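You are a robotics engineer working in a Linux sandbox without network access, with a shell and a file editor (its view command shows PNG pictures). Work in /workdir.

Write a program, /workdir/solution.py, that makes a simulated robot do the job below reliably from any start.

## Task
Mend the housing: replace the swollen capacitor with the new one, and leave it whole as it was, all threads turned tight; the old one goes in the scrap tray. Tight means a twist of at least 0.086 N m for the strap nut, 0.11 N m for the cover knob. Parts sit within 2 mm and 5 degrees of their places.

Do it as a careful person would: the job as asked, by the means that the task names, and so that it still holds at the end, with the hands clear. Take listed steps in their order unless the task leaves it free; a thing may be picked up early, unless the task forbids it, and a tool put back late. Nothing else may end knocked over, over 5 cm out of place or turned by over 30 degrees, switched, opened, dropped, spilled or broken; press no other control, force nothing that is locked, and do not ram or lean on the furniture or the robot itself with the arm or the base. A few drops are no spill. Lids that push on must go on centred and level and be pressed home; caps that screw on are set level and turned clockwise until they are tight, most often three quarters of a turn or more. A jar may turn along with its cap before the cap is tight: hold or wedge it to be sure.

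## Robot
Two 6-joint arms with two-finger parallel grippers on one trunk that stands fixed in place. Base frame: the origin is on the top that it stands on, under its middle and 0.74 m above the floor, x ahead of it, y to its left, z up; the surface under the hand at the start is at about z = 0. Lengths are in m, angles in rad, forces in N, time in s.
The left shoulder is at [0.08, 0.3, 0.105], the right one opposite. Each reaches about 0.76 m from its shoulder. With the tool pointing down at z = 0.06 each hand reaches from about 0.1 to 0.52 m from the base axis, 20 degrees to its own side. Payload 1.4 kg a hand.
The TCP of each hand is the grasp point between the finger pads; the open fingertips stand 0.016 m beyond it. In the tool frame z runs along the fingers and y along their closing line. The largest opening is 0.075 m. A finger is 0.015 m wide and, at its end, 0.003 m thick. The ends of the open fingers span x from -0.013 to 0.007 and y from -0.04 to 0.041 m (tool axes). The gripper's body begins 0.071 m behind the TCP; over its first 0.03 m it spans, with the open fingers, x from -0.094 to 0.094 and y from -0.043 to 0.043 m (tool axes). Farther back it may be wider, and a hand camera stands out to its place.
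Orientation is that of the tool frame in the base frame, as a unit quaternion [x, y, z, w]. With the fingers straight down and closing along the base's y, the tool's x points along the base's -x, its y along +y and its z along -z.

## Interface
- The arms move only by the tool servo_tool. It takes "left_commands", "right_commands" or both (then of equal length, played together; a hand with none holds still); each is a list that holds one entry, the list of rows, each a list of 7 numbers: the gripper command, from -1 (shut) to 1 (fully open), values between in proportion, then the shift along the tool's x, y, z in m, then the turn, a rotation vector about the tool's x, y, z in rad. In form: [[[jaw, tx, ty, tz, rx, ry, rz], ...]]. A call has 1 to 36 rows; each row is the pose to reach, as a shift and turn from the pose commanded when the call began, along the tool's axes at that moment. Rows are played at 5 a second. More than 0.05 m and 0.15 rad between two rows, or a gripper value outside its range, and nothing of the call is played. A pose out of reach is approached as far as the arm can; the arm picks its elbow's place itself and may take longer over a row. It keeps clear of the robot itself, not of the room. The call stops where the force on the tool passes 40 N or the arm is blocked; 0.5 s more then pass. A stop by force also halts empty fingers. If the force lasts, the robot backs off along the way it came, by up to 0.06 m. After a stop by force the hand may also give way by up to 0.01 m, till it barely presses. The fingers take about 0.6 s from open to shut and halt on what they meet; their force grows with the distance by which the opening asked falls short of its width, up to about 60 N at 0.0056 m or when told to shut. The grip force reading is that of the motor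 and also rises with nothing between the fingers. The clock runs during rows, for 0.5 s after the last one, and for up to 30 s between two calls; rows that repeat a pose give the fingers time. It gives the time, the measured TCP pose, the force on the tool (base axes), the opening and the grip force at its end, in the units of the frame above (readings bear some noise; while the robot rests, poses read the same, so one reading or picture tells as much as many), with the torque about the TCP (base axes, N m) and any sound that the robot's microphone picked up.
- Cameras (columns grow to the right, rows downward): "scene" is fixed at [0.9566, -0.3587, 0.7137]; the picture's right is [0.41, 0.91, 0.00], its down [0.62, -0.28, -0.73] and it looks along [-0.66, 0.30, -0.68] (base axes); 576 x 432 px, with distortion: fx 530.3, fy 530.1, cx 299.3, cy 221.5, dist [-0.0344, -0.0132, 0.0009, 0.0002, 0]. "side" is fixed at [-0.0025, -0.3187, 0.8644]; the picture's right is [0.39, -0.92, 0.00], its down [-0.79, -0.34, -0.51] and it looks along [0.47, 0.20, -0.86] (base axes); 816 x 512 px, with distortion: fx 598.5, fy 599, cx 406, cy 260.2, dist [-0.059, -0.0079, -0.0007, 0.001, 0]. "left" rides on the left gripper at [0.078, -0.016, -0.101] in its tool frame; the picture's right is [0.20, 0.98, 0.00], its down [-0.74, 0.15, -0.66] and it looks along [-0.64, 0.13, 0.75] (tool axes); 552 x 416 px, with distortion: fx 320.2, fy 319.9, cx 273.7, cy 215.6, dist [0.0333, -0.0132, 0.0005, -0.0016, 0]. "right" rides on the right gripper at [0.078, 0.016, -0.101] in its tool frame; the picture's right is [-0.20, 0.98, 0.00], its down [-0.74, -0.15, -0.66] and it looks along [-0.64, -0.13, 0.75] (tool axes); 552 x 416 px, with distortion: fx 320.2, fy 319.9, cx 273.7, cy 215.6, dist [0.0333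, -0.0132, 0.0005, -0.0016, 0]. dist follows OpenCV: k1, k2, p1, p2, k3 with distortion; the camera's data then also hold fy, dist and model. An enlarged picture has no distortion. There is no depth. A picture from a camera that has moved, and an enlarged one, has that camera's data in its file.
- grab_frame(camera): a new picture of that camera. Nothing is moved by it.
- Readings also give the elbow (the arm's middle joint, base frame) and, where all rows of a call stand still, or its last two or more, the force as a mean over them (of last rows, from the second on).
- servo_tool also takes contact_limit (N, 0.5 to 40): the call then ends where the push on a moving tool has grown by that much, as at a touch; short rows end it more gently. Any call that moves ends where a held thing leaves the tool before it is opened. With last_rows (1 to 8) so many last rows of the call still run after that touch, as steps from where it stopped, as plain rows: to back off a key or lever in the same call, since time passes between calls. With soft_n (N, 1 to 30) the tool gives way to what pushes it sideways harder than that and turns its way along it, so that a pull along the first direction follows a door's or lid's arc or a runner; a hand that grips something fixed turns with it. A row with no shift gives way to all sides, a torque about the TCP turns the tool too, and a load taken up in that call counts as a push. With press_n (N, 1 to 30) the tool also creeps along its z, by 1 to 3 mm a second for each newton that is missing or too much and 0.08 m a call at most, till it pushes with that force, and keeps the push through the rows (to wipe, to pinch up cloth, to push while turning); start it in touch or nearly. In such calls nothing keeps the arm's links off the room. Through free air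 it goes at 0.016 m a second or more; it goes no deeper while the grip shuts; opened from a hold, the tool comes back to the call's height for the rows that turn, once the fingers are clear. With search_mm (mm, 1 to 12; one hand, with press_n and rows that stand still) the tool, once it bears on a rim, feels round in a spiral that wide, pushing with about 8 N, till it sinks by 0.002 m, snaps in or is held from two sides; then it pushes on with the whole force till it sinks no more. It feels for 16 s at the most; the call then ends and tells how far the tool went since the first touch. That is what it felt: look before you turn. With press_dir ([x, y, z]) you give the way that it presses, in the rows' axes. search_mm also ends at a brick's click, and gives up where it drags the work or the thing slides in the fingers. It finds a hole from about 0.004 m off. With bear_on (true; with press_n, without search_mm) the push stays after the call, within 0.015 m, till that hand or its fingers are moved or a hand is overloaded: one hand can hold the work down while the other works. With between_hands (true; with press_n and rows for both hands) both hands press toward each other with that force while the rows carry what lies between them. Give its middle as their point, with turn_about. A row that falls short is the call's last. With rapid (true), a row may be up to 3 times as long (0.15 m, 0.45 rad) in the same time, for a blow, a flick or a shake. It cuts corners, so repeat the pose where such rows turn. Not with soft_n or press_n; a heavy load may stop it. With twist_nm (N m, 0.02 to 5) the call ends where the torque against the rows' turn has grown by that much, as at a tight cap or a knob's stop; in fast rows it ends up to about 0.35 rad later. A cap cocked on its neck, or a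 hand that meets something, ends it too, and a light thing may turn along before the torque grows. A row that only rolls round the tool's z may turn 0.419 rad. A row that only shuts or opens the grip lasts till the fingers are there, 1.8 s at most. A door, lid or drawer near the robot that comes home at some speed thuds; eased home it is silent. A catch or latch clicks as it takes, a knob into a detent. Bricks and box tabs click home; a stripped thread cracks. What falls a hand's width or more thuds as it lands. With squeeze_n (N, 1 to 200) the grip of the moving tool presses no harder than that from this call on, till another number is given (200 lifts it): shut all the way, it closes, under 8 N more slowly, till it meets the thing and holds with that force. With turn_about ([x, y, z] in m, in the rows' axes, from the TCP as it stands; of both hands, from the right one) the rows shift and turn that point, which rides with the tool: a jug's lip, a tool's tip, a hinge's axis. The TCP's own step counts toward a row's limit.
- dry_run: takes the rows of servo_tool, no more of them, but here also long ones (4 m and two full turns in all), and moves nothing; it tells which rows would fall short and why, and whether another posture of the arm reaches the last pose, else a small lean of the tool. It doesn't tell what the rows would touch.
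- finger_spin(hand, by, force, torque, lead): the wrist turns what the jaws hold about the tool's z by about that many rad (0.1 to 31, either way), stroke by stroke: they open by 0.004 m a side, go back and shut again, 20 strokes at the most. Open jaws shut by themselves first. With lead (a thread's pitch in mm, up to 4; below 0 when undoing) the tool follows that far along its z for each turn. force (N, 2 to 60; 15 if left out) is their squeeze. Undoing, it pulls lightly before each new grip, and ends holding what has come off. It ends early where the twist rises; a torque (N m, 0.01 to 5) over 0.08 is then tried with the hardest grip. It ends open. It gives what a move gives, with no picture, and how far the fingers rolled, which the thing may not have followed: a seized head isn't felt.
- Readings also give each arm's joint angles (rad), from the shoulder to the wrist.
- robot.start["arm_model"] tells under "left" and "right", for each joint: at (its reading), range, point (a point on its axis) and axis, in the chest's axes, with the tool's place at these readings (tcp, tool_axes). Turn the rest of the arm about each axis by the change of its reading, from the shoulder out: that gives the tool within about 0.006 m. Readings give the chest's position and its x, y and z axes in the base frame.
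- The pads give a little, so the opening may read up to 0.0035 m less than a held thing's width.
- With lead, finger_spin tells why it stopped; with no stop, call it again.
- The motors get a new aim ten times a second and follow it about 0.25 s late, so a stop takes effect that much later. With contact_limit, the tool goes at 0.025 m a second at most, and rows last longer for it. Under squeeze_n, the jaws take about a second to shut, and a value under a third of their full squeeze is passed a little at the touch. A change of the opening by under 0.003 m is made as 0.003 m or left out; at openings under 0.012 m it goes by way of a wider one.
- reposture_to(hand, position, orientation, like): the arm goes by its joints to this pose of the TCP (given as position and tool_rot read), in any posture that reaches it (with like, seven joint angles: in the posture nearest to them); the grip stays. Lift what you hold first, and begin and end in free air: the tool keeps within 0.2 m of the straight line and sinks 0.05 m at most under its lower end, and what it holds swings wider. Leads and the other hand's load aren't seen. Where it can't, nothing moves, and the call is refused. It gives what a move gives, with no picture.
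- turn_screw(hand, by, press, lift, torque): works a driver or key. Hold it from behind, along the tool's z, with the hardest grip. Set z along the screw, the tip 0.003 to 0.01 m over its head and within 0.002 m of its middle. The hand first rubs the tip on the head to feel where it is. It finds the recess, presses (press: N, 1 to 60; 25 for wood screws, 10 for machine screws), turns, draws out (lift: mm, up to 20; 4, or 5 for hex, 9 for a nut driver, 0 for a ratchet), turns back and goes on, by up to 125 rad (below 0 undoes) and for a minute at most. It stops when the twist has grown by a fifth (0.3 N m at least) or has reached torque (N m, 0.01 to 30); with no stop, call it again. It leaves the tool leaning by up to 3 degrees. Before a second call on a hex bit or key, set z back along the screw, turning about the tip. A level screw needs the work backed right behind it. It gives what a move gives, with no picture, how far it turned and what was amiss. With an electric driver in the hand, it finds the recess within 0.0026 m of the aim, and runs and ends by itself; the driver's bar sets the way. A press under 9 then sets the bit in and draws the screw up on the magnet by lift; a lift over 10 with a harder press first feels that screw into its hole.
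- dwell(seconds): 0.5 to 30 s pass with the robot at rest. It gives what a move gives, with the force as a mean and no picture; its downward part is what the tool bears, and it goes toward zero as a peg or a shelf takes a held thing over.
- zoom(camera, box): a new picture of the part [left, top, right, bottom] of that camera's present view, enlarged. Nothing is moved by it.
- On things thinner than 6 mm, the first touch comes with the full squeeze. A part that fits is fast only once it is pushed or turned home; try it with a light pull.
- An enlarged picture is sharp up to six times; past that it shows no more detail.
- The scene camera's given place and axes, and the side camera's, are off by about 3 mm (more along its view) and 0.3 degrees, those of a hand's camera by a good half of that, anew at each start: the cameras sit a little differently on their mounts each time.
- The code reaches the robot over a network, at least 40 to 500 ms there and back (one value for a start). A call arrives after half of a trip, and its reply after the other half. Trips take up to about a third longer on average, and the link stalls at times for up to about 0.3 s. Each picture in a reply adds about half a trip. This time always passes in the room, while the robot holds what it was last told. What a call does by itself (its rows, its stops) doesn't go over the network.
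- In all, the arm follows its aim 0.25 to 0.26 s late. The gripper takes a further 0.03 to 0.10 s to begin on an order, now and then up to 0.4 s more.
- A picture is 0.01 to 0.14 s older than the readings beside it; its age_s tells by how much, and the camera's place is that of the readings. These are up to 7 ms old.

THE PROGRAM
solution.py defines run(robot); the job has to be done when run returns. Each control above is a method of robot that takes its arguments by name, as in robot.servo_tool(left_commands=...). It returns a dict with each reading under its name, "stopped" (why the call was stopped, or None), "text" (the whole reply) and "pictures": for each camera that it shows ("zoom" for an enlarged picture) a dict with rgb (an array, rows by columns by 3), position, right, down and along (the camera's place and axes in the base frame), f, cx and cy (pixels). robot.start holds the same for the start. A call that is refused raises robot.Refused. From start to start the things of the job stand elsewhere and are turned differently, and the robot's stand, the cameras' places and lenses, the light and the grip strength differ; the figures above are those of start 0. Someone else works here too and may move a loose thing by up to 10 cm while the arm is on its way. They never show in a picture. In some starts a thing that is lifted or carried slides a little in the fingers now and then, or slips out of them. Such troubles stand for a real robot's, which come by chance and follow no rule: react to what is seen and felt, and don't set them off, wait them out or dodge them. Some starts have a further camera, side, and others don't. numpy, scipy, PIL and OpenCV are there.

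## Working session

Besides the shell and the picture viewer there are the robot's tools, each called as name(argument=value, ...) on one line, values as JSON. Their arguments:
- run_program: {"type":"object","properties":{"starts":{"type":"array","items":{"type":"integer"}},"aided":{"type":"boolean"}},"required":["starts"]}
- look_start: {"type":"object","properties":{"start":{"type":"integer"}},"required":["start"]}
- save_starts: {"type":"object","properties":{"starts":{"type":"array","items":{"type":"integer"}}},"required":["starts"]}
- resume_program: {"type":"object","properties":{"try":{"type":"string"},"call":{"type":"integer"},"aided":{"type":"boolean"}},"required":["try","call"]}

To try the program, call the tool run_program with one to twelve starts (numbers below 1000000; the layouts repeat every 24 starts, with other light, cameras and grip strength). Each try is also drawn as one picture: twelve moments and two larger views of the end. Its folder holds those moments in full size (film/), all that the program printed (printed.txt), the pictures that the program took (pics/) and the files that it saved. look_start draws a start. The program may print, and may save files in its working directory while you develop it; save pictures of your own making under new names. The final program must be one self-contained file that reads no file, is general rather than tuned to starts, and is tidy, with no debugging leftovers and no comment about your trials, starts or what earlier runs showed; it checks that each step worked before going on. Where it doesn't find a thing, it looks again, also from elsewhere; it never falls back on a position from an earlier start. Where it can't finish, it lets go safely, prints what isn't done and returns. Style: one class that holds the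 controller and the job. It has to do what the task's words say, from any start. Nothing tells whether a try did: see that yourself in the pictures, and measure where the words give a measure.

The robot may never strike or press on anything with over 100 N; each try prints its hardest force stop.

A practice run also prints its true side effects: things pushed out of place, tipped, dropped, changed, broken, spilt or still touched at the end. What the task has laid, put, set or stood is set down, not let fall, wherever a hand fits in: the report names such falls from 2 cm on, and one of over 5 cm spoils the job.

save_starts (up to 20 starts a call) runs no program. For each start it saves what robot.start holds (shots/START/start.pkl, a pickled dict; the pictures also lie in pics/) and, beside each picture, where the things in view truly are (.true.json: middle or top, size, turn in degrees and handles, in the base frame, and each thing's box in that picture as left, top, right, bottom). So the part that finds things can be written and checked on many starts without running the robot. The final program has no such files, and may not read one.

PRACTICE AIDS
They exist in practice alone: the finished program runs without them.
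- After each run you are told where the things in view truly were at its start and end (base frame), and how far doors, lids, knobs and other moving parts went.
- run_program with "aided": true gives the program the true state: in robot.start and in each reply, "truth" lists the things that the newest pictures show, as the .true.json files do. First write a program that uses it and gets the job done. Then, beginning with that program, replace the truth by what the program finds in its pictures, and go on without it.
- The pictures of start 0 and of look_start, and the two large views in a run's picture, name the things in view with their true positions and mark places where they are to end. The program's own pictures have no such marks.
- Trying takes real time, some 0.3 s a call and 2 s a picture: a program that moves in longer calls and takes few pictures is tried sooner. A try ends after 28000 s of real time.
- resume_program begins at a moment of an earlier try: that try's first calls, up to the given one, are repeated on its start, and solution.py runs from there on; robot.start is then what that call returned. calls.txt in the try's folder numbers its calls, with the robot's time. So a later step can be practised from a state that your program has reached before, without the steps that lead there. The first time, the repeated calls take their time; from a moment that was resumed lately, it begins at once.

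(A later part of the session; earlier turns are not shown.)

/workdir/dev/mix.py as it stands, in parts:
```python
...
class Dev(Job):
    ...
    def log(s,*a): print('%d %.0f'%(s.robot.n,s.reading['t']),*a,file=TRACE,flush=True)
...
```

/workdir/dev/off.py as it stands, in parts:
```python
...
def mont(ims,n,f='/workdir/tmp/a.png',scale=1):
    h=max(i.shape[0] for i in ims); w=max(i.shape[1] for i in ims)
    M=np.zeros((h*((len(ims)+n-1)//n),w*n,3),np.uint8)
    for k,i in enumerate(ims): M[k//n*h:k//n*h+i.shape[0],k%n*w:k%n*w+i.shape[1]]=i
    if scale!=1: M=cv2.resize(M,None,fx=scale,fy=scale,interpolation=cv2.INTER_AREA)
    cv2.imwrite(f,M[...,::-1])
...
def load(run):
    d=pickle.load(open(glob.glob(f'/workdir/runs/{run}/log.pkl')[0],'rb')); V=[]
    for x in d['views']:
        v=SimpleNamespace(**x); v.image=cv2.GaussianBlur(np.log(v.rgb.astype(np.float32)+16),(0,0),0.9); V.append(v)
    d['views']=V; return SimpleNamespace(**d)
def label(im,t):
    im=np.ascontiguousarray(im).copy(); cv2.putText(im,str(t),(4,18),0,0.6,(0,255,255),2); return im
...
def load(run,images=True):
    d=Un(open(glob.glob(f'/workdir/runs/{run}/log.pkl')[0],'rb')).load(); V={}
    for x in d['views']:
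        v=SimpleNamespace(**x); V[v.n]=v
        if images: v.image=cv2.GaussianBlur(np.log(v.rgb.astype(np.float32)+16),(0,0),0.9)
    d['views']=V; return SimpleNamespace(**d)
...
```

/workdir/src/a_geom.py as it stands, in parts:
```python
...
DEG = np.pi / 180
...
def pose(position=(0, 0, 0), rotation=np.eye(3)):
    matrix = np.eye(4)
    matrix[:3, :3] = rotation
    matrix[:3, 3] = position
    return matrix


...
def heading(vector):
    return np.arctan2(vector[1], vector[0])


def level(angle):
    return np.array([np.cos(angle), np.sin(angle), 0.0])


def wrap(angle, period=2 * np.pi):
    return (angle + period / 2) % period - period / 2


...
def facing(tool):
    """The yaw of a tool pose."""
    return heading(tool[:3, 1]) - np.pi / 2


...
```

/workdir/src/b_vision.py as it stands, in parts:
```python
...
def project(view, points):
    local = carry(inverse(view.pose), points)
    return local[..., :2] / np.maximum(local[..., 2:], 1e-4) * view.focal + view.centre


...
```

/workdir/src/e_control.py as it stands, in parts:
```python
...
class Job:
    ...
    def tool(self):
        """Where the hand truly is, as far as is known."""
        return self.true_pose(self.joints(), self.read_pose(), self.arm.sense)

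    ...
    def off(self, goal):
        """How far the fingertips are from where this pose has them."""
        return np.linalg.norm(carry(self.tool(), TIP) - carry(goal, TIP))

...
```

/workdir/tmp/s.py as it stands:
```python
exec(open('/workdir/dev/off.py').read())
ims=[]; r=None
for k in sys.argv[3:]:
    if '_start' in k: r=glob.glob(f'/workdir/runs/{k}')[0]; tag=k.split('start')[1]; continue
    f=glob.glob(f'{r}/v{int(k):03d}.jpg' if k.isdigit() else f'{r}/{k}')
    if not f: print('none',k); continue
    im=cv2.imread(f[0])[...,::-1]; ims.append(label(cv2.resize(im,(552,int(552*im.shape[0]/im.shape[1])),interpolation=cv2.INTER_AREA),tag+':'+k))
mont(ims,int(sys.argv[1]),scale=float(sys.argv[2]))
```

```bash
cd /workdir; cat > tmp/t.py <<'E'
exec(open('dev/off.py').read())
for run in ('72','73','77','83','91'):
    R=load('033_start'+run,False); k=0
    for s in R.sights:
        if s['fn']=='sight_held' and s['name']=='cover':
            k+=1
            if k>9: break
            v=R.views[s['v']]; t=[x for k,x in v.truth.items() if 'housing cover' in k][0]; h=[x for k,x in v.truth.items() if 'brown' in k][0]
            f=lambda P:(lambda W:(np.array([W[:3,2]@level(facing(v.tool)),W[:3,2]@level(facing(v.tool)+np.pi/2)])/DEG).round(1))(v.tool@P)
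            ext=(t['foot_top_z'][1]-t['foot_top_z'][0])*1e3
            print(run,s['v'],'prior',f(s['prior']),'fit',f(s['after']),'true tilt',t['tilt'],'%.1f'%((ext-72)/124/DEG),'yaw',t['yaw'],'hand %.0f'%(facing(v.tool)/DEG),'est yaw %.0f'%(heading((v.tool@s['after'])[:3,0])/DEG),'%.0f'%(heading((v.tool@s['prior'])[:3,0])/DEG))
    del R
E
python3 tmp/t.py | cut -c1-200; cat src/a_geom.py | sed -n 20,110p
```

```text
# ------------------------------------------------------------------ geometry

def rot(vector):
    return cv2.Rodrigues(np.asarray(vector, float))[0]


def rotvec(matrix):
    return Rotation.from_matrix(matrix[:3, :3]).as_rotvec()


def pose(position=(0, 0, 0), rotation=np.eye(3)):
    matrix = np.eye(4)
    matrix[:3, :3] = rotation
    matrix[:3, 3] = position
    return matrix


def inverse(matrix):
    return pose(-matrix[:3, :3].T @ matrix[:3, 3], matrix[:3, :3].T)


def carry(matrix, points):
    return np.asarray(points, float) @ matrix[:3, :3].T + matrix[:3, 3]


def shifted(matrix, shift):
    return pose(matrix[:3, 3] + shift, matrix[:3, :3])


def nudged(matrix, step):
    """The pose shifted by step[:3] and turned about its own origin by step[3:], in base axes."""
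    return pose(matrix[:3, 3] + step[:3], rot(step[3:]) @ matrix[:3, :3])


def difference(goal, start):
    """The step that nudges start into goal."""
    return np.r_[goal[:3, 3] - start[:3, 3], rotvec(goal[:3, :3] @ start[:3, :3].T)]


def unit(vectors):
    vectors = np.asarray(vectors, float)
    return vectors / np.maximum(np.linalg.norm(vectors, axis=-1, keepdims=True), 1e-12)


def heading(vector):
    return np.arctan2(vector[1], vector[0])


def level(angle):
    return np.array([np.cos(angle), np.sin(angle), 0.0])


def wrap(angle, period=2 * np.pi):
    return (angle + period / 2) % period - period / 2


def upright(position, yaw=0.0):
    return pose(position, rot(EZ * yaw))


def flattened(place):
    """The place set upright on the table."""
    return upright(place[:3, 3] * (1, 1, 0), heading(place[:3, 0]))


def unwound(turn, before):
    """The rotation vector for the same turn that follows on from the one before."""
    return min((turn, turn - 2 * np.pi * unit(turn)), key=lambda option: np.linalg.norm(option - before))


def jaw_for(opening):
    return -1.0 if opening is None else float(np.clip(opening / 0.0375 - 1, -1, 1))


def tool_down(position, yaw, lean=0.0, toward=None):
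    """A tool pose whose camera faces yaw, with the fingers leaning from the vertical toward a heading."""
    axis = level((yaw if toward is None else toward) - np.pi / 2)
    return pose(position, rot(axis * lean) @ rot(EZ * yaw) @ np.diag([-1.0, 1.0, -1.0]))


def tip_at(point, yaw, lean=0.0):
    """The tool pose that has this point between the ends of the fingers."""
    return tool_down(point, yaw, lean) @ pose(-TIP)


def facing(tool):
    """The yaw of a tool pose."""
    return heading(tool[:3, 1]) - np.pi / 2


def raising(direction):Traceback (most recent call last):
  File "/workdir/tmp/t.py", line 5, in <module>
    if s['fn']=='sight_held' and s['name']=='cover':
       ~^^^^^^
TypeError: 'types.SimpleNamespace' object is not subscriptable
```

```bash
cd /workdir; sed -i "s/s\['fn'\]/s.fn/; s/s\['name'\]/s.name/; s/s\['v'\]/s.v/g; s/s\['prior'\]/s.prior/g; s/s\['after'\]/s.after/g" tmp/t.py; python3 tmp/t.py | cut -c1-200
```

```text
72 19 prior [0.3 0. ] fit [0.6 0. ] true tilt 0 0.0 yaw -57.0 hand 10 est yaw -23 -23
72 73 prior [-0.3  0.1] fit [1.8 0.5] true tilt 1 0.5 yaw -35.0 hand 33 est yaw -0 -0
73 24 prior [ 0.7 -0.2] fit [ 1.5 -0.1] true tilt 1 0.9 yaw -175.0 hand -6 est yaw 20 20
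73 118 prior [-0.2 -0.2] fit [ 1.8 -0.4] true tilt 1 0.9 yaw 166.0 hand -26 est yaw 0 0
73 119 prior [-1.2  0.5] fit [-1.7  0.6] true tilt 3 3.7 yaw 175.0 hand -26 est yaw -0 -0
73 120 prior [-0.6 -0.2] fit [ 0.3 -0.2] true tilt 1 1.4 yaw 176.0 hand -26 est yaw 0 0
73 121 prior [-0.7  0.4] fit [-1.2  0.4] true tilt 2 3.2 yaw 175.0 hand -26 est yaw -0 -0
73 122 prior [-1.6  0.2] fit [-1.   0.2] true tilt 2 2.8 yaw 176.0 hand -26 est yaw -0 -0
73 123 prior [ 0.  -0.2] fit [ 0.9 -0.4] true tilt 1 1.8 yaw 176.0 hand -26 est yaw -0 -0
73 124 prior [0.  0.3] fit [-0.2  0.3] true tilt 2 2.3 yaw -164.0 hand -6 est yaw 20 20
73 128 prior [-0.3  0. ] fit [ 1.8 -0.1] true tilt 0 0.5 yaw 176.0 hand -26 est yaw 0 0
77 25 prior [ 0.5 -0.1] fit [0.9 0. ] true tilt 1 0.5 yaw 176.0 hand -40 est yaw -30 -30
77 84 prior [-0.   0.4] fit [1.8 0.5] true tilt 1 0.9 yaw -153.0 hand -9 est yaw 1 1
77 85 prior [-0.4  0.3] fit [0.  0.3] true tilt 2 2.8 yaw -155.0 hand -9 est yaw 1 1
83 30 prior [ 0.4 -0.1] fit [ 1.2 -0.1] true tilt 1 0.9 yaw -64.0 hand -44 est yaw 20 20
83 92 prior [0.2 0.2] fit [1.6 0.5] true tilt 1 0.9 yaw -83.0 hand -63 est yaw 0 0
83 93 prior [-1.4  0.1] fit [ 2.8 -0. ] true tilt 2 2.3 yaw -83.0 hand -63 est yaw -0 -0
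91 25 prior [ 0.7 -0. ] fit [1.4 0.1] true tilt 1 1.8 yaw 45.0 hand 34 est yaw 25 25
91 81 prior [0.6 0.1] fit [ 1.  -0.1] true tilt 1 0.5 yaw 22.0 hand 8 est yaw -1 -1
```

```bash
cd /workdir; awk '$1>=430 && $1<=447' runs/033_start73/trace.txt | sed -e 's/  */ /g' | cut -c1-150; cat > tmp/t.py <<'E'
exec(open('dev/off.py').read())
for run in ('73','72','77','83','91'):
    R=load('033_start'+run,False); k=0
    for s in R.sights:
        if s.fn=='sight_held' and s.name=='strap':
            k+=1
            if k>9: break
            v=R.views[s.v]; t=[x for k,x in v.truth.items() if 'capacitor strap' in k][0]; h=[x for k,x in v.truth.items() if 'brown' in k][0]
            H=[c for c in R.calls if c['n']<=v.call][-1]['housing']
            f=lambda P:(lambda W:(np.array([W[:3,2]@level(facing(v.tool)),W[:3,2]@level(facing(v.tool)+np.pi/2),wrap(heading(W[:3,0])-heading(H[:3,0]),np.pi)])/DEG).round(1))(v.tool@P)
            print(run,s.v,'prior',f(s.prior),'fit',f(s.after),'true tilt',t['tilt'],'yaw',wrap(t['yaw']-h['yaw'],180),'ext %.0f'%((t['foot_top_z'][1]-t['foot_top_z'][0])*1e3),'gap %.1f'%(v.gap*1e3))
    del R
E
python3 tmp/t.py | cut -c1-200;  python3 tmp/s.py 2 1.2 033_start73 v068.jpg v070.jpg v072.jpg v076.jpg
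```

```text
430 804 sight_seated h 0.3 tilt 0.9 new capacitor d[0.1 0. 0. ] r[ 0. 0. -0.] sup 0.99 n97 v66 err[-0. -1. -0.] tilt 0/2
430 804 == STEP 11 fit the strap real 555
433 810 sight strap d[-0.5 1.2 0.2] r[ 0. 0. -0.4] sup 0.77 n177 v67 err[-1. 0. 1.]
435 813 sight strap d[ 1.5 0.3 -2.1] r[0. 0. 0.7] sup 0.78 n171 v68 err[ 1. 1. -1.]
437 817 grasp strap lean 6 r 392
438 819 gap 23.5/23.5
442 825 sight_held strap d[-0.6 -0. 0.6] r[-3.7 0.4 -2. ] sup 0.93 n124 v70
442 825 sight_housing housing d[ 0.1 -0.1 0. ] r[0. 0. 0.1] err[-0. -1. -1.] mis 8
447 833 press 3 -> 9.0 off [0. 0.7] F [ 3.5 -1.3 9.4] rests
73 41 prior [ -0.2  -0.1 -73.5] fit [ -2.1  -0.6 -74.2] true tilt 0 yaw -75.0 ext 15 gap 23.5
73 70 prior [-0.2  0.1  0.1] fit [ 0.3 -3.4  2.5] true tilt 0 yaw 0.0 ext 15 gap 23.5
73 72 prior [-0.2 -0.7  0. ] fit [-2.8 -0.8  0.8] true tilt 4 yaw -3.0 ext 18 gap 23.5
73 74 prior [-0.5 -1.5 -0.3] fit [-0.3 -3.1  0.5] true tilt 2 yaw -3.0 ext 16 gap 23.5
73 76 prior [-0.2 -0.3 -0.1] fit [-3.6  2.5 -1.8] true tilt 6 yaw -4.0 ext 22 gap 23.5
73 78 prior [ 0.2 -1.3  0.3] fit [ 1.6 -2.9  0.8] true tilt 1 yaw -2.0 ext 14 gap 23.5
73 80 prior [ 0.7 -1.   0.1] fit [-0.9 -0.7 -0.3] true tilt 2 yaw -3.0 ext 18 gap 23.5
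73 81 prior [  4.8 -54.5 -62.8] fit [  6.3 -53.5 -68.7] true tilt 69 yaw -71.0 ext 75 gap 23.5
73 87 prior [ 0.2  0.2 70.7] fit [37.1  0.4 70.9] true tilt 1 yaw 70.0 ext 14 gap 23.1
72 36 prior [ -0.2  -0.2 -49. ] fit [ -2.5  -0.1 -49. ] true tilt 4 yaw -49.0 ext 15 gap 23.2
72 49 prior [ 0.3 -0.2  0.2] fit [ 2.4 -0.   0.2] true tilt 0 yaw 0.0 ext 14 gap 22.9
77 45 prior [-0.3  0.1 40.2] fit [ 2.1  0.2 40.3] true tilt 0 yaw 40.0 ext 14 gap 23.2
77 58 prior [ 0.1 -0.   0.2] fit [ 1.  -0.1  0.1] true tilt 0 yaw 0.0 ext 15 gap 23.2
83 47 prior [0.2 0.4 1.7] fit [-1.   0.4  1.7] true tilt 0 yaw 2.0 ext 14 gap 23.2
83 61 prior [-0.1 -0.4  0.3] fit [ 1.1 -0.6  0.2] true tilt 1 yaw 0.0 ext 15 gap 23.4
91 41 prior [-0.1  0.1 81.3] fit [ 1.3  0.2 81.4] true tilt 1 yaw 82.0 ext 14 gap 23.4
91 56 prior [-0.2  0.1  0. ] fit [-1.1  0.1  0. ] true tilt 0 yaw 0.0 ext 14 gap 23.4
```

View /workdir/tmp/a.png

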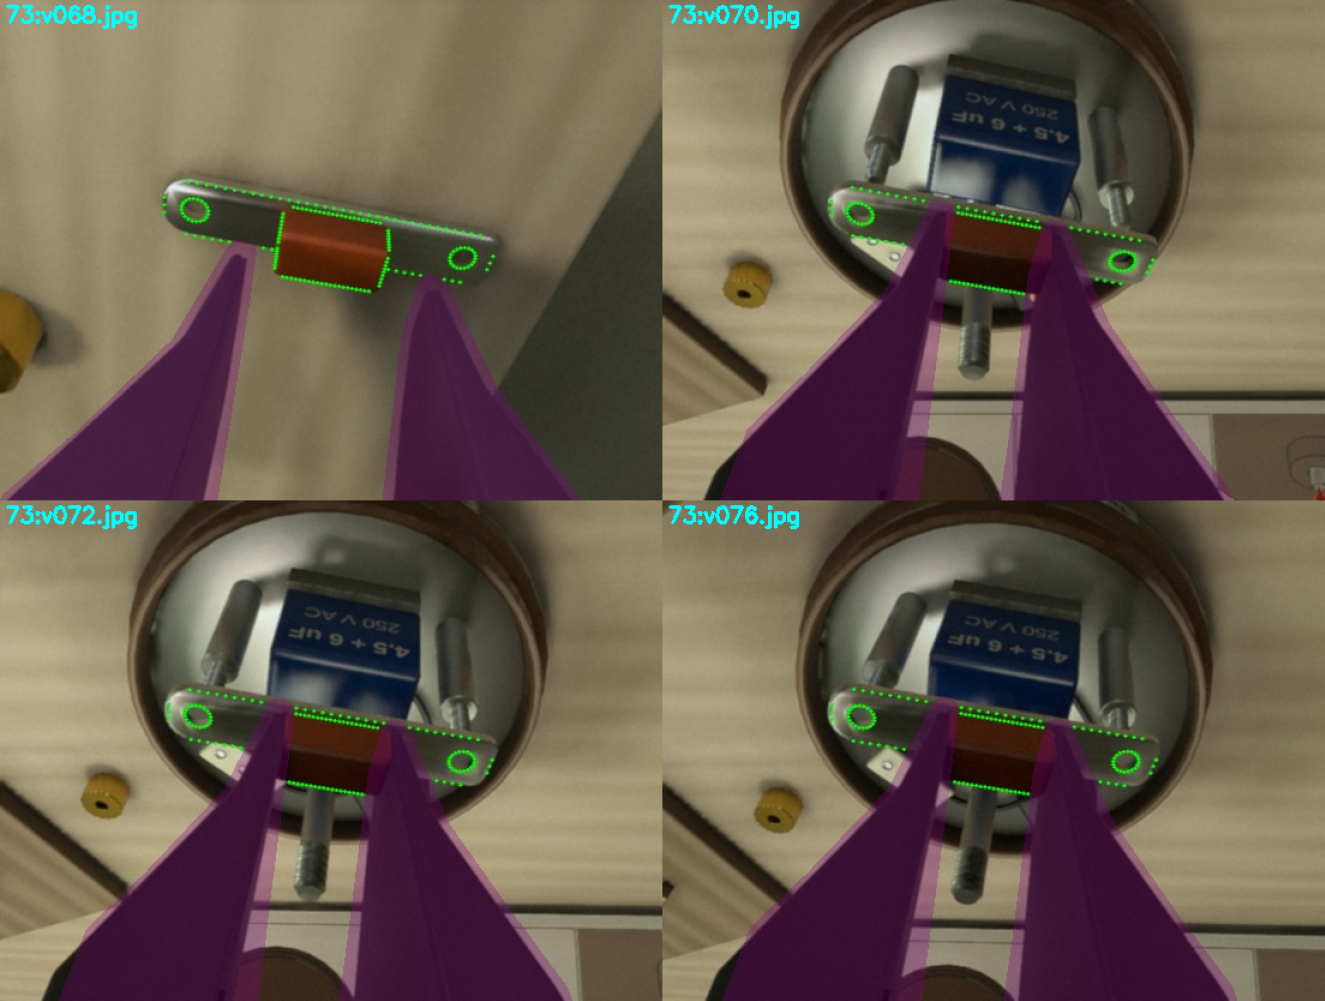

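```bash
cd /workdir; sed -n 95,321p src/b_vision.py
```

```text
    return np.vstack(parts)


def oblong(centre, length, width, corner, spacing=MM):
    """The straight sides of a level rectangle, short of its corners."""
    sides = [(sign * across * breadth / 2, along * (span / 2 - corner))
             for along, across, span, breadth in ((EX, EY, length, width), (EY, EX, width, length)) for sign in (1, -1)]
    return np.vstack([edge(centre + out - reach, centre + out + reach, out, 0, spacing) for out, reach in sides])


def block(place, size, eye, polarity=0, rounding=0.0, creases=False, spacing=1.5 * MM):
    """The contour of a box with rounded edges, centred at place; with creases, also the edges between seen faces."""
    half, local = np.asarray(size) / 2, carry(inverse(place), eye)
    parts = [np.zeros((0, 10))]
    for along in range(3):
        for signs in ((1, 1), (1, -1), (-1, 1), (-1, -1)):
            faces = np.delete(np.eye(3), along, 0) * np.array(signs)[:, None]
            middle, reach = faces.sum(0) * (half - rounding), np.eye(3)[along] * (half[along] - rounding - 0.5 * MM)
            seen = faces @ (local - middle) > 0
            if seen.sum() == 1:
                out = unit(np.cross(reach, local - middle))
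                out *= np.sign(out @ faces.sum(0))
                parts.append(edge(middle + rounding * out - reach, middle + rounding * out + reach, out, polarity, spacing))
            elif seen.all() and creases:
                out = unit(faces.sum(0))
                parts.append(edge(middle + rounding * out - reach, middle + rounding * out + reach, faces[0] - faces[1], 0, spacing))
    return placed(place, np.vstack(parts))


def placed(place, outline):
    return np.c_[carry(place, outline[:, :3]), outline[:, 3:6] @ place[:3, :3].T, outline[:, 6:9] @ place[:3, :3].T, outline[:, 9]]


def unhidden(outline, eye, cylinders=(), boxes=()):
    """The part of an outline that no upright cylinder (x, y, radius, low, high) or box (place, size) hides."""
    points = outline[:, :3]
    rays = eye - points + 1e-9
    seen = np.ones(len(points), bool)
    for x, y, radius, low, high in cylinders:
        limits = np.sort((np.array([low, high]) - points[:, 2:]) / rays[:, 2:], axis=1).clip(0, 1)
        flat = points[:, :2] - (x, y)
        nearest = np.clip(-(flat * rays[:, :2]).sum(1) / (rays[:, :2] ** 2).sum(1), limits[:, 0], limits[:, 1])
        seen &= (limits[:, 1] <= limits[:, 0]) | (np.linalg.norm(flat + nearest[:, None] * rays[:, :2], axis=1) > radius)
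    for place, size in boxes:
        local, turned = carry(inverse(place), points), rays @ place[:3, :3]
        limits = np.sort([(sign * np.asarray(size) / 2 - local) / turned for sign in (-1, 1)], axis=0)
        seen &= limits[0].max(1).clip(0, 1) >= limits[1].min(1).clip(0, 1)
    return outline[seen]


def trace(view, shape, place):
    """The visible points of a shape at this place, their pixels, their normals in the picture and polarities."""
    outline = shape(carry(inverse(place), view.pose[:3, 3]))
    points = carry(place, outline[:, :3])
    pixels = project(view, points)
    along = project(view, points + 1e-4 * outline[:, 3:6] @ place[:3, :3].T) - pixels
    out = project(view, points + 1e-4 * outline[:, 6:9] @ place[:3, :3].T) - pixels
    normals = unit(along[:, ::-1] * (1, -1))
    normals *= np.where((normals * out).sum(1) < 0, -1, 1)[:, None]
    seen = in_sight(view, pixels) if len(pixels) else np.zeros(0, bool)
    return points[seen], pixels[seen], normals[seen], outline[seen, 9]


def edge_strength(slopes, polarity):
    """How clear an edge these colour slopes make, from 0 to 1."""
    size = np.sqrt((slopes ** 2).mean(-1))
    size = np.where(polarity * slopes.mean(-1) < 0, 0, size)
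    return size / (size + 0.05)


def measure_edges(view, shape, place, reach):
    """For each point of the shape, how far the nearest clear edge lies (m), and how a nudge of the shape changes that."""
    points, pixels, normals, polarity = trace(view, shape, place)
    if len(points) < 3:
        return np.zeros((0, 6)), np.zeros(0), np.zeros(0), np.zeros(0)
    local = carry(inverse(view.pose), points)
    grain = local[:, 2] / view.focal[0]
    steps = np.arange(-1, 1.001, 1 / np.ceil(max(2.5, reach / np.median(grain)) * 1.5))
    span = np.maximum(2.5, reach / grain)
    line = pixels[:, None] + (steps * span[:, None])[..., None] * normals[:, None]
    sideways = normals[:, None, ::-1] * (1, -1)
    profile = sum(sample(view.image, line + k * sideways, cv2.INTER_CUBIC) for k in (-2, -0.7, 0.7, 2)) / 4
    spacing = span * (steps[1] - steps[0])
    strength = edge_strength(np.gradient(profile, axis=1) / spacing[:, None, None], polarity[:, None])
    left, middle, right = strength[:, :-2], strength[:, 1:-1], strength[:, 2:]
    crests = np.where((middle >= left) & (middle > right), middle * (1 - 0.4 * steps[1:-1] ** 2), 0)
    rows, best = np.arange(len(points)), crests.argmax(1)
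    left, middle, right = left[rows, best], middle[rows, best], right[rows, best]
    fine = np.clip(0.5 * (left - right) / np.minimum(left - 2 * middle + right, -1e-9), -0.5, 0.5)
    gaps = (steps[best + 1] * span + fine * spacing) * grain
    rates = np.c_[normals, -(normals * local[:, :2]).sum(1) / local[:, 2]] @ view.pose[:3, :3].T
    rates = np.c_[rates, np.cross(points - place[:3, 3], rates)]
    return rates, gaps, np.clip((crests[rows, best] - 0.15) / 0.3, 0, 1), grain


def fit_shape(views, shape, place, spread, reaches, prior=None):
    """Refine a shape's place by the edges in these views; spread is the doubt about each of its six freedoms."""
    prior = place if prior is None else prior
    stiffness = np.diag(1 / np.square(spread))
    information, support, count = np.zeros((6, 6)), 0.0, 0
    for reach in reaches:
        rates, gaps, clarity, grain = map(np.concatenate, zip(*(measure_edges(view, shape, place, reach) for view in views)))
        count = len(gaps)
        if count < 6:
            break
        noise = np.hypot(np.hypot(0.4 * grain, 0.08 * MM), reach / 12)
        step = np.zeros(6)
        for tolerance in (8, 4, 2.5, 2, 2):
            agreement = 1 / (1 + ((gaps - rates @ step) / (tolerance * noise)) ** 2) ** 2
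            weighted = rates.T * (clarity * agreement / noise ** 2) / 4
            information = weighted @ rates
            step = np.linalg.solve(information + stiffness, weighted @ gaps + stiffness @ difference(prior, place))
        place = nudged(place, step)
        support = (clarity * (np.abs(gaps - rates @ step) < 3 * noise)).mean()
    return SimpleNamespace(place=place, information=information, support=support, count=count)


def shift_scores(view, shape, place, shifts, blur=1.0):
    """How well the shape's outline meets edges when it is moved in the picture by each of these pixel shifts."""
    _, pixels, normals, polarity = trace(view, shape, place)
    if len(pixels) < 6:
        return np.zeros(len(shifts))
    cache = view.__dict__.setdefault("slopes", {})
    if blur not in cache:
        soft = cv2.GaussianBlur(view.image, (0, 0), blur)
        cache[blur] = [cv2.Sobel(soft, cv2.CV_32F, dx, 1 - dx) * np.float32(np.hypot(1, blur) / 8) for dx in (1, 0)]
    moved = pixels[:, None] + shifts
    slopes = sum(sample(part, moved) * normals[:, k, None, None].astype(np.float32) for k, part in enumerate(cache[blur]))
    return edge_strength(slopes, polarity[:, None]).sum(0) / (len(pixels) + 10)


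def slide_shape(view, shape, place, reach, count=12):
    """Slide a shape across the line of sight to where its outline meets the most edges; gives place and score."""
    grain = carry(inverse(view.pose), place[:3, 3])[2] / view.focal[0]
    steps = np.linspace(-1, 1, 2 * count + 1) * reach / grain
    shifts = np.stack(np.meshgrid(steps, steps), -1).reshape(-1, 2)
    scores = shift_scores(view, shape, place, shifts, max(1.0, round(0.5 * (steps[1] - steps[0]))))
    return shifted(place, view.pose[:3, :2] @ shifts[scores.argmax()] * grain), scores.max()


def track(view, shape, place, reach, spread):
    """The best fit of a shape that lies within reach of this place."""
    reaches = np.array([2.5, 1.5, 1, 0.7]) * MM
    starts = [place] + [slide_shape(view, shape, place, share * reach)[0] for share in (1, 0.5)]
    return max((fit_shape([view], shape, start, spread, reaches, place) for start in starts), key=lambda fit: fit.support)


def recognise(view, shape, places, reach, spread, reaches):
    """The best fit of a shape that lies about as in one of these places."""
    slid = sorted((slide_shape(view, shape, place, reach, 8) + (place[2, 3],) for place in places), key=lambda entry: -entry[1])
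    fits = []
    for place, _, height in slid[:6]:
        place = pose(back_project(view, project(view, place[:3, 3]), height), place[:3, :3])
        fits.append(fit_shape([view], shape, place, spread, reaches))
    return max(fits, key=lambda fit: fit.count * (fit.support - 0.6) if fit.support > 0.6 else fit.support - 0.6)


def scan(view, shape, place, reach):
    """The best fit of a large round thing that stands anywhere within reach of this place."""
    places = [shifted(place, point) for point in lattice(CENTRE, reach, 0.04)]
    return recognise(view, shape, places, 0.03, np.r_[0.02, 0.02, 0.003, 1e-3, 1e-3, 1e-3], np.array([8, 5, 3, 2, 1.5]) * MM)


# Ranges of log(red / green), log(blue / green) and log brightness, all relative to the table's wood.
WOOD = np.array([0.11, -0.25])
COLOURS = {"wood": ((-0.045, 0.07), (-0.1, 0.07), (-0.38, 0.6)), "board": ((0.015, 0.1), (-0.13, -0.01), (-0.7, 0.1)),
           "brown": ((0.1, 0.35), (-0.27, 0.06), (-1.4, 0.1)), "brass": ((-0.2, 0.5), (-3, -0.28), (-3, 1)),
           "red": ((0.38, 3), (-0.7, 0.3), (-3, 1)), "blue": ((-3, -0.1), (0.3, 3), (-3, 1)),
           "soot": ((-0.2, 0.35), (-0.3, 0.3), (-3, -0.8))}


def tint(view, colour):
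    """Which pixels have this colour."""
    if not hasattr(view, "tones"):
        tones = np.dstack([view.image[..., ::2] - view.image[..., 1:2], view.image.mean(-1)])
        wood = tones[(np.abs(tones[..., :2] - WOOD) < (0.08, 0.1)).all(-1) & (tones[..., 2] > 4.3)]
        wood = wood[wood[:, 2] >= np.percentile(wood[:, 2], 40)] if len(wood) > 5000 else np.array([[*WOOD, 5.1]])
        view.tones = tones - np.median(wood, axis=0)
    low, high = np.array(COLOURS[colour]).T
    return ((view.tones > low) & (view.tones < high)).all(-1).astype(np.float32)


def spot_values(view, values, points, offsets):
    """The values at these offsets (m) across the line of sight from each point; 0 where they are not seen."""
    depth = carry(inverse(view.pose), points)[:, 2].clip(0.01)
    pixels = project(view, points)[:, None] + offsets * (view.focal[0] / depth)[:, None, None]
    seen = in_sight(view, pixels, 1) & (depth > 0.05)[:, None]
    return sample(values, pixels) * seen


def blob_scores(view, colour, points, inner, outer):
    """How well a patch of this colour, between the two radii in size, fits round each point."""
    circle = np.array([level(angle)[:2] for angle in np.arange(12) * np.pi / 6])
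    offsets = np.vstack([circle[::2] * 0.45 * inner, circle * inner, circle * outer])
    values = cv2.blur(tint(view, colour), (3, 3)) - 0.15
    return spot_values(view, values, points, offsets) @ np.r_[[1 / 18] * 18, [-1 / 12] * 12]


def peaks(points, scores, apart, least, count):
    """The indices of the best scores whose points lie this far apart."""
    scores, found = scores.copy(), []
    while len(found) < count and scores.max() > least:
        found.append(scores.argmax())
        scores[np.linalg.norm(points[:, :2] - points[found[-1], :2], axis=1) < apart] = -np.inf
    return found


def lattice(centre, reach, step):
    steps = np.arange(-reach, reach + step / 2, step)
    return np.stack(np.meshgrid(steps + centre[0], steps + centre[1], [0.0], indexing="ij"), -1).reshape(-1, 3)


def pattern_scores(view, marks, weights, points, yaws):
    """How well a pattern of dark and light marks fits the view, at each of these points and turns."""
    if not hasattr(view, "ink"):
        grey = view.image.mean(-1)
        paper = cv2.morphologyEx(grey, cv2.MORPH_CLOSE, np.ones((71, 71), np.uint8))
        view.ink = cv2.GaussianBlur(np.where(paper > np.percentile(grey, 90) - 0.7, ((paper - grey) / 0.8).clip(0, 1), 0.4) - 0.4, (0, 0), 2)
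        view.ink = (view.ink * (view.blind == 0)).astype(np.float32)
    to_camera = inverse(view.pose)
    origins = carry(to_camera, points).astype(np.float32)
    scores = []
    for yaw in yaws:
        local = origins[:, None] + (marks @ (to_camera[:3, :3] @ rot(EZ * yaw)).T).astype(np.float32)
        pixels = local[..., :2] / local[..., 2:].clip(1e-3) * view.focal.astype(np.float32) + view.centre.astype(np.float32)
        scores.append(cv2.remap(view.ink, pixels.clip(-1e4, 1e4), None, cv2.INTER_LINEAR) @ weights)
    return np.array(scores).T
```

```bash
cd /workdir; cat > tmp/mk_items.py <<'E'
# collects views of parts from runs into tmp/items/<name>.pkl
exec(open('dev/off.py').read())
import os; os.makedirs('tmp/items',exist_ok=True)
for run in sys.argv[1:]:
    R=load(run,False); out={}
    for s in R.sights:
        if s.fn in('sight','sight_held','sight_seated','make_out') and s.v in R.views:
            v=R.views[s.v]; d={k:x for k,x in vars(v).items() if k not in('image','slopes','tones')}
            d['rgb']=cv2.imencode('.png',v.rgb)[1]; d['blind']=cv2.imencode('.png',v.blind)[1]
            out.setdefault(s.name.split()[-1] if 'nut' not in s.name else 'nut',[]).append(dict(run=run,fn=s.fn,name=s.name,prior=s.prior,after=s.after,square=s.square,view=d))
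    for k,x in out.items(): pickle.dump(x,open(f'tmp/items/{k}_{run}.pkl','wb'))
    del R
E
python3 tmp/mk_items.py 033_start72 033_start73 033_start77 033_start83 033_start91 033_start80; cat >> dev/off.py <<'E'
def items(name,fns=None,runs='*'):
    out=[]
    for f in sorted(glob.glob(f'/workdir/tmp/items/{name}_{runs}.pkl')):
        for d in pickle.load(open(f,'rb')):
            if fns and d['fn'] not in fns: continue
            d=SimpleNamespace(**d); v=d.view=SimpleNamespace(**d.view); v.rgb=cv2.imdecode(v.rgb,-1); v.blind=cv2.imdecode(v.blind,-1)
            v.image=cv2.GaussianBlur(np.log(v.rgb.astype(np.float32)+16),(0,0),0.9)
            if d.fn=='sight_held': v.pose=v.tool@v.mount; d.prior=v.tool@d.prior; d.after=v.tool@d.after
            d.id=d.run[-2:]+':'+str(v.n); out.append(d)
    return out
def crop(d,r,size=640,place=None):
    v=d.view; P=d.after if place is None else place; u=project(v,P[:3,3]); h=int(r*v.focal[0]/np.linalg.norm(P[:3,3]-v.pose[:3,3])); return u,h
E
cat > tmp/t.py <<'E'
exec(open('dev/off.py').read())
I=items('strap'); print([(d.id,d.fn[6:]) for d in I])
ims=[]
for d in I:
    if d.id in('73:68','73:70','72:47','77:58','91:54','83:59'):
        u,h=crop(d,.045); im=cv2.getRectSubPix(d.view.rgb,(2*h,h),tuple(map(float,u))); ims.append(label(cv2.resize(im,(800,400),interpolation=cv2.INTER_CUBIC),d.id))
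mont(ims,2)
E
python3 tmp/t.py; sed -n 1,95p src/b_vision.py
```

```text
[('72:36', 'held'), ('72:46', ''), ('72:47', ''), ('72:49', 'held'), ('72:51', 'seated'), ('73:41', 'held'), ('73:67', ''), ('73:68', ''), ('73:70', 'held'), ('73:72', 'held'), ('73:74', 'held'), ('73:76', 'held'), ('73:78', 'held'), ('73:80', 'held'), ('73:81', 'held'), ('73:82', ''), ('73:84', 'ut'), ('73:85', ''), ('73:86', ''), ('73:87', 'held'), ('73:88', 'held'), ('73:89', 'held'), ('73:90', ''), ('73:91', ''), ('73:92', ''), ('73:94', 'held'), ('73:96', 'seated'), ('77:45', 'held'), ('77:55', ''), ('77:56', ''), ('77:58', 'held'), ('77:60', 'seated'), ('83:47', 'held'), ('83:58', ''), ('83:59', ''), ('83:61', 'held'), ('83:63', 'seated'), ('91:41', 'held'), ('91:53', ''), ('91:54', ''), ('91:56', 'held'), ('91:58', 'seated')]

# ------------------------------------------------------------------ pictures

def make_view(picture):
    """A picture without distortion, with its camera's pose and lens."""
    rgb = picture["rgb"]
    focal = np.array([picture["f"], picture.get("fy", picture["f"])], float)
    centre = np.array([picture["cx"], picture["cy"]], float)
    if picture.get("dist") is not None:
        lens = np.array([[focal[0], 0, centre[0]], [0, focal[1], centre[1]], [0, 0, 1]])
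        rgb = cv2.undistort(rgb, lens, np.asarray(picture["dist"], float))
    axes = Rotation.from_matrix(np.array([picture["right"], picture["down"], picture["along"]]).T).as_matrix()
    image = cv2.GaussianBlur(np.log(rgb.astype(np.float32) + 16), (0, 0), 0.9)
    return SimpleNamespace(rgb=rgb, image=image, focal=focal, centre=centre, size=np.array(rgb.shape[1::-1]),
                           pose=pose(picture["position"], axes), blind=np.zeros(rgb.shape[:2], np.uint8))


def project(view, points):
    local = carry(inverse(view.pose), points)
    return local[..., :2] / np.maximum(local[..., 2:], 1e-4) * view.focal + view.centre


def back_project(view, pixels, height):
    """Where the rays through these pixels meet a level plane."""
    flat = (np.asarray(pixels, float) - view.centre) / view.focal
    rays = np.concatenate([flat, np.ones_like(flat[..., :1])], -1) @ view.pose[:3, :3].T
    return view.pose[:3, 3] + rays * ((height - view.pose[2, 3]) / np.minimum(rays[..., 2:], -1e-3))


def sample(image, pixels, method=cv2.INTER_LINEAR):
    grid = np.clip(pixels, -1e4, 1e4).astype(np.float32).reshape(len(pixels), -1, 2)
    values = [cv2.remap(image, grid[k:k + 30000], None, method, borderMode=cv2.BORDER_REPLICATE) for k in range(0, len(grid), 30000)]
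    return np.concatenate(values).reshape(pixels.shape[:-1] + image.shape[2:])


def in_sight(view, pixels, margin=4):
    inside = np.all((pixels > margin) & (pixels < view.size - 1 - margin), axis=-1)
    return inside & (sample(view.blind, pixels, cv2.INTER_NEAREST) == 0)


def paint(view, mask, points, grow=0):
    """Mark the convex outline of these points in a mask of the view."""
    hull = cv2.convexHull(np.clip(project(view, points), -2e4, 2e4).round().astype(np.int32))
    cv2.fillConvexPoly(mask, hull, 1)
    if grow >= 1:
        cv2.polylines(mask, [hull], True, 1, int(2 * grow))


# An outline is an array of rows: point, tangent, outward direction, polarity (1: brighter outside, 0: either).

def edge(start, end, outward, polarity=0, spacing=1.5 * MM):
    start, end = np.asarray(start, float), np.asarray(end, float)
    count = max(2, int(np.linalg.norm(end - start) / spacing + 0.37))
    points = start + (end - start) * (np.arange(count)[:, None] + 0.5) / count
    return np.c_[points, np.tile(np.r_[unit(end - start), unit(outward), polarity], (count, 1))]


def ring(centre, radius, eye, count, polarity=0, side="all", rounding=0.0):
    """A level circle: all of it, its 'near' or 'far' half, or the 'brow' of a rounded upper edge."""
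    angles = (np.arange(count) + 0.5) / count * 2 * np.pi
    out = np.c_[np.cos(angles), np.sin(angles), 0 * angles]
    along = np.cross(EZ, out)
    points = np.asarray(centre, float) + radius * out
    sight = unit(eye - points)
    toward = (sight * out).sum(1)
    if side == "brow":
        out = unit(np.cross(along, sight))
        points = points + rounding * out
    keep = {"all": toward > -2, "near": toward > 0.04, "far": toward < -0.04, "brow": toward < 0.0}[side]
    return np.c_[points, along, out, np.full(count, polarity)][keep]


def flanks(centre, radius, low, high, eye, polarity=0, spacing=1.5 * MM):
    """The two sides of an upright cylinder."""
    offset = eye[:2] - centre[:2]
    if np.linalg.norm(offset) < 1.05 * radius:
        return np.zeros((0, 10))
    spread = np.arccos(radius / np.linalg.norm(offset))
    sides = [level(heading(offset) + sign * spread) for sign in (1, -1)]
    foot = np.r_[centre[:2], 0]
    return np.vstack([edge(foot + radius * out + low * EZ, foot + radius * out + high * EZ, out, polarity, spacing) for out in sides])


def barrel(radius, low, high, eye, count, rounding=0.0):
    """An upright cylinder whose upper edge may be rounded."""
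    parts = [flanks(np.zeros(3), radius, low + 0.5 * MM, high - rounding - 0.5 * MM, eye, 0, MM)]
    for height, up, soft in ((low, -1, 0.0), (high, 1, rounding)):
        rim = ring(EZ * (height - up * soft), radius - soft, eye, count)
        sight = unit(eye - rim[:, :3])
        side, end = (sight * rim[:, 6:9]).sum(1) > 0, up * sight[:, 2] > 0
        out = unit(np.cross(rim[:, 3:6], sight))
        rim[:, 6:9] = out * np.where((out * (rim[:, 6:9] + up * EZ)).sum(1) < 0, -1, 1)[:, None]
        rim[:, :3] += soft * rim[:, 6:9]
        parts.append(rim[side != end if soft else side | end])
    return np.vstack(parts)Traceback (most recent call last):
  File "/workdir/tmp/t.py", line 7, in <module>
    mont(ims,2)
    ~~~~^^^^^^^
  File "<string>", line 21, in mont
ValueError: could not broadcast input array from shape (400,800) into shape (400,800,3)
```

```bash
cd /workdir; sed -n '/^def load(run,images=True):/,$p' dev/off.py | sed -n 7,24p; python3 - <<'E'
s=open('/workdir/tmp/mk_items.py').read()
print(s[:10])
E
cat > tmp/t2.py <<'E'
exec(open('dev/off.py').read())
I=items('strap'); print(I[0].view.rgb.shape, I[0].view.blind.shape)
E
python3 tmp/t2.py
```

```text
def load(run,images=True):
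    f=open(glob.glob(f'/workdir/runs/{run}/log.pkl')[0],'rb'); d=SimpleNamespace(views={},calls=[],sights=[])
    while True:
        try: k,x=Un(f).load()
        except Exception: break
        if k=='call': d.calls.append(x)
        elif k=='sight': d.sights.append(SimpleNamespace(**x))
        else: v=d.views[x['n']]=SimpleNamespace(**x); v.packed=True; images and unpack(v)
    return d
def unpack(v):
    if v.packed: v.rgb=cv2.imdecode(v.rgb,-1); v.blind=cv2.imdecode(v.blind,-1); v.image=cv2.GaussianBlur(np.log(v.rgb.astype(np.float32)+16),(0,0),0.9); v.packed=False
    return v
def items(name,fns=None,runs='*'):
    out=[]
    for f in sorted(glob.glob(f'/workdir/tmp/items/{name}_{runs}.pkl')):
        for d in pickle.load(open(f,'rb')):
            if fns and d['fn'] not in fns: continue
            d=SimpleNamespace(**d); v=d.view=SimpleNamespace(**d.view); v.rgb=cv2.imdecode(v.rgb,-1); v.blind=cv2.imdecode(v.blind,-1)
# collects
(295201, 1) (2806, 1)
```

```bash
cd /workdir; sed -i "/d\['rgb'\]=cv2/d" tmp/mk_items.py; python3 tmp/mk_items.py 033_start72 033_start73 033_start77 033_start83 033_start91 033_start80; python3 tmp/t.py >/dev/null; ls tmp/items | wc -l
```

```text
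26
```

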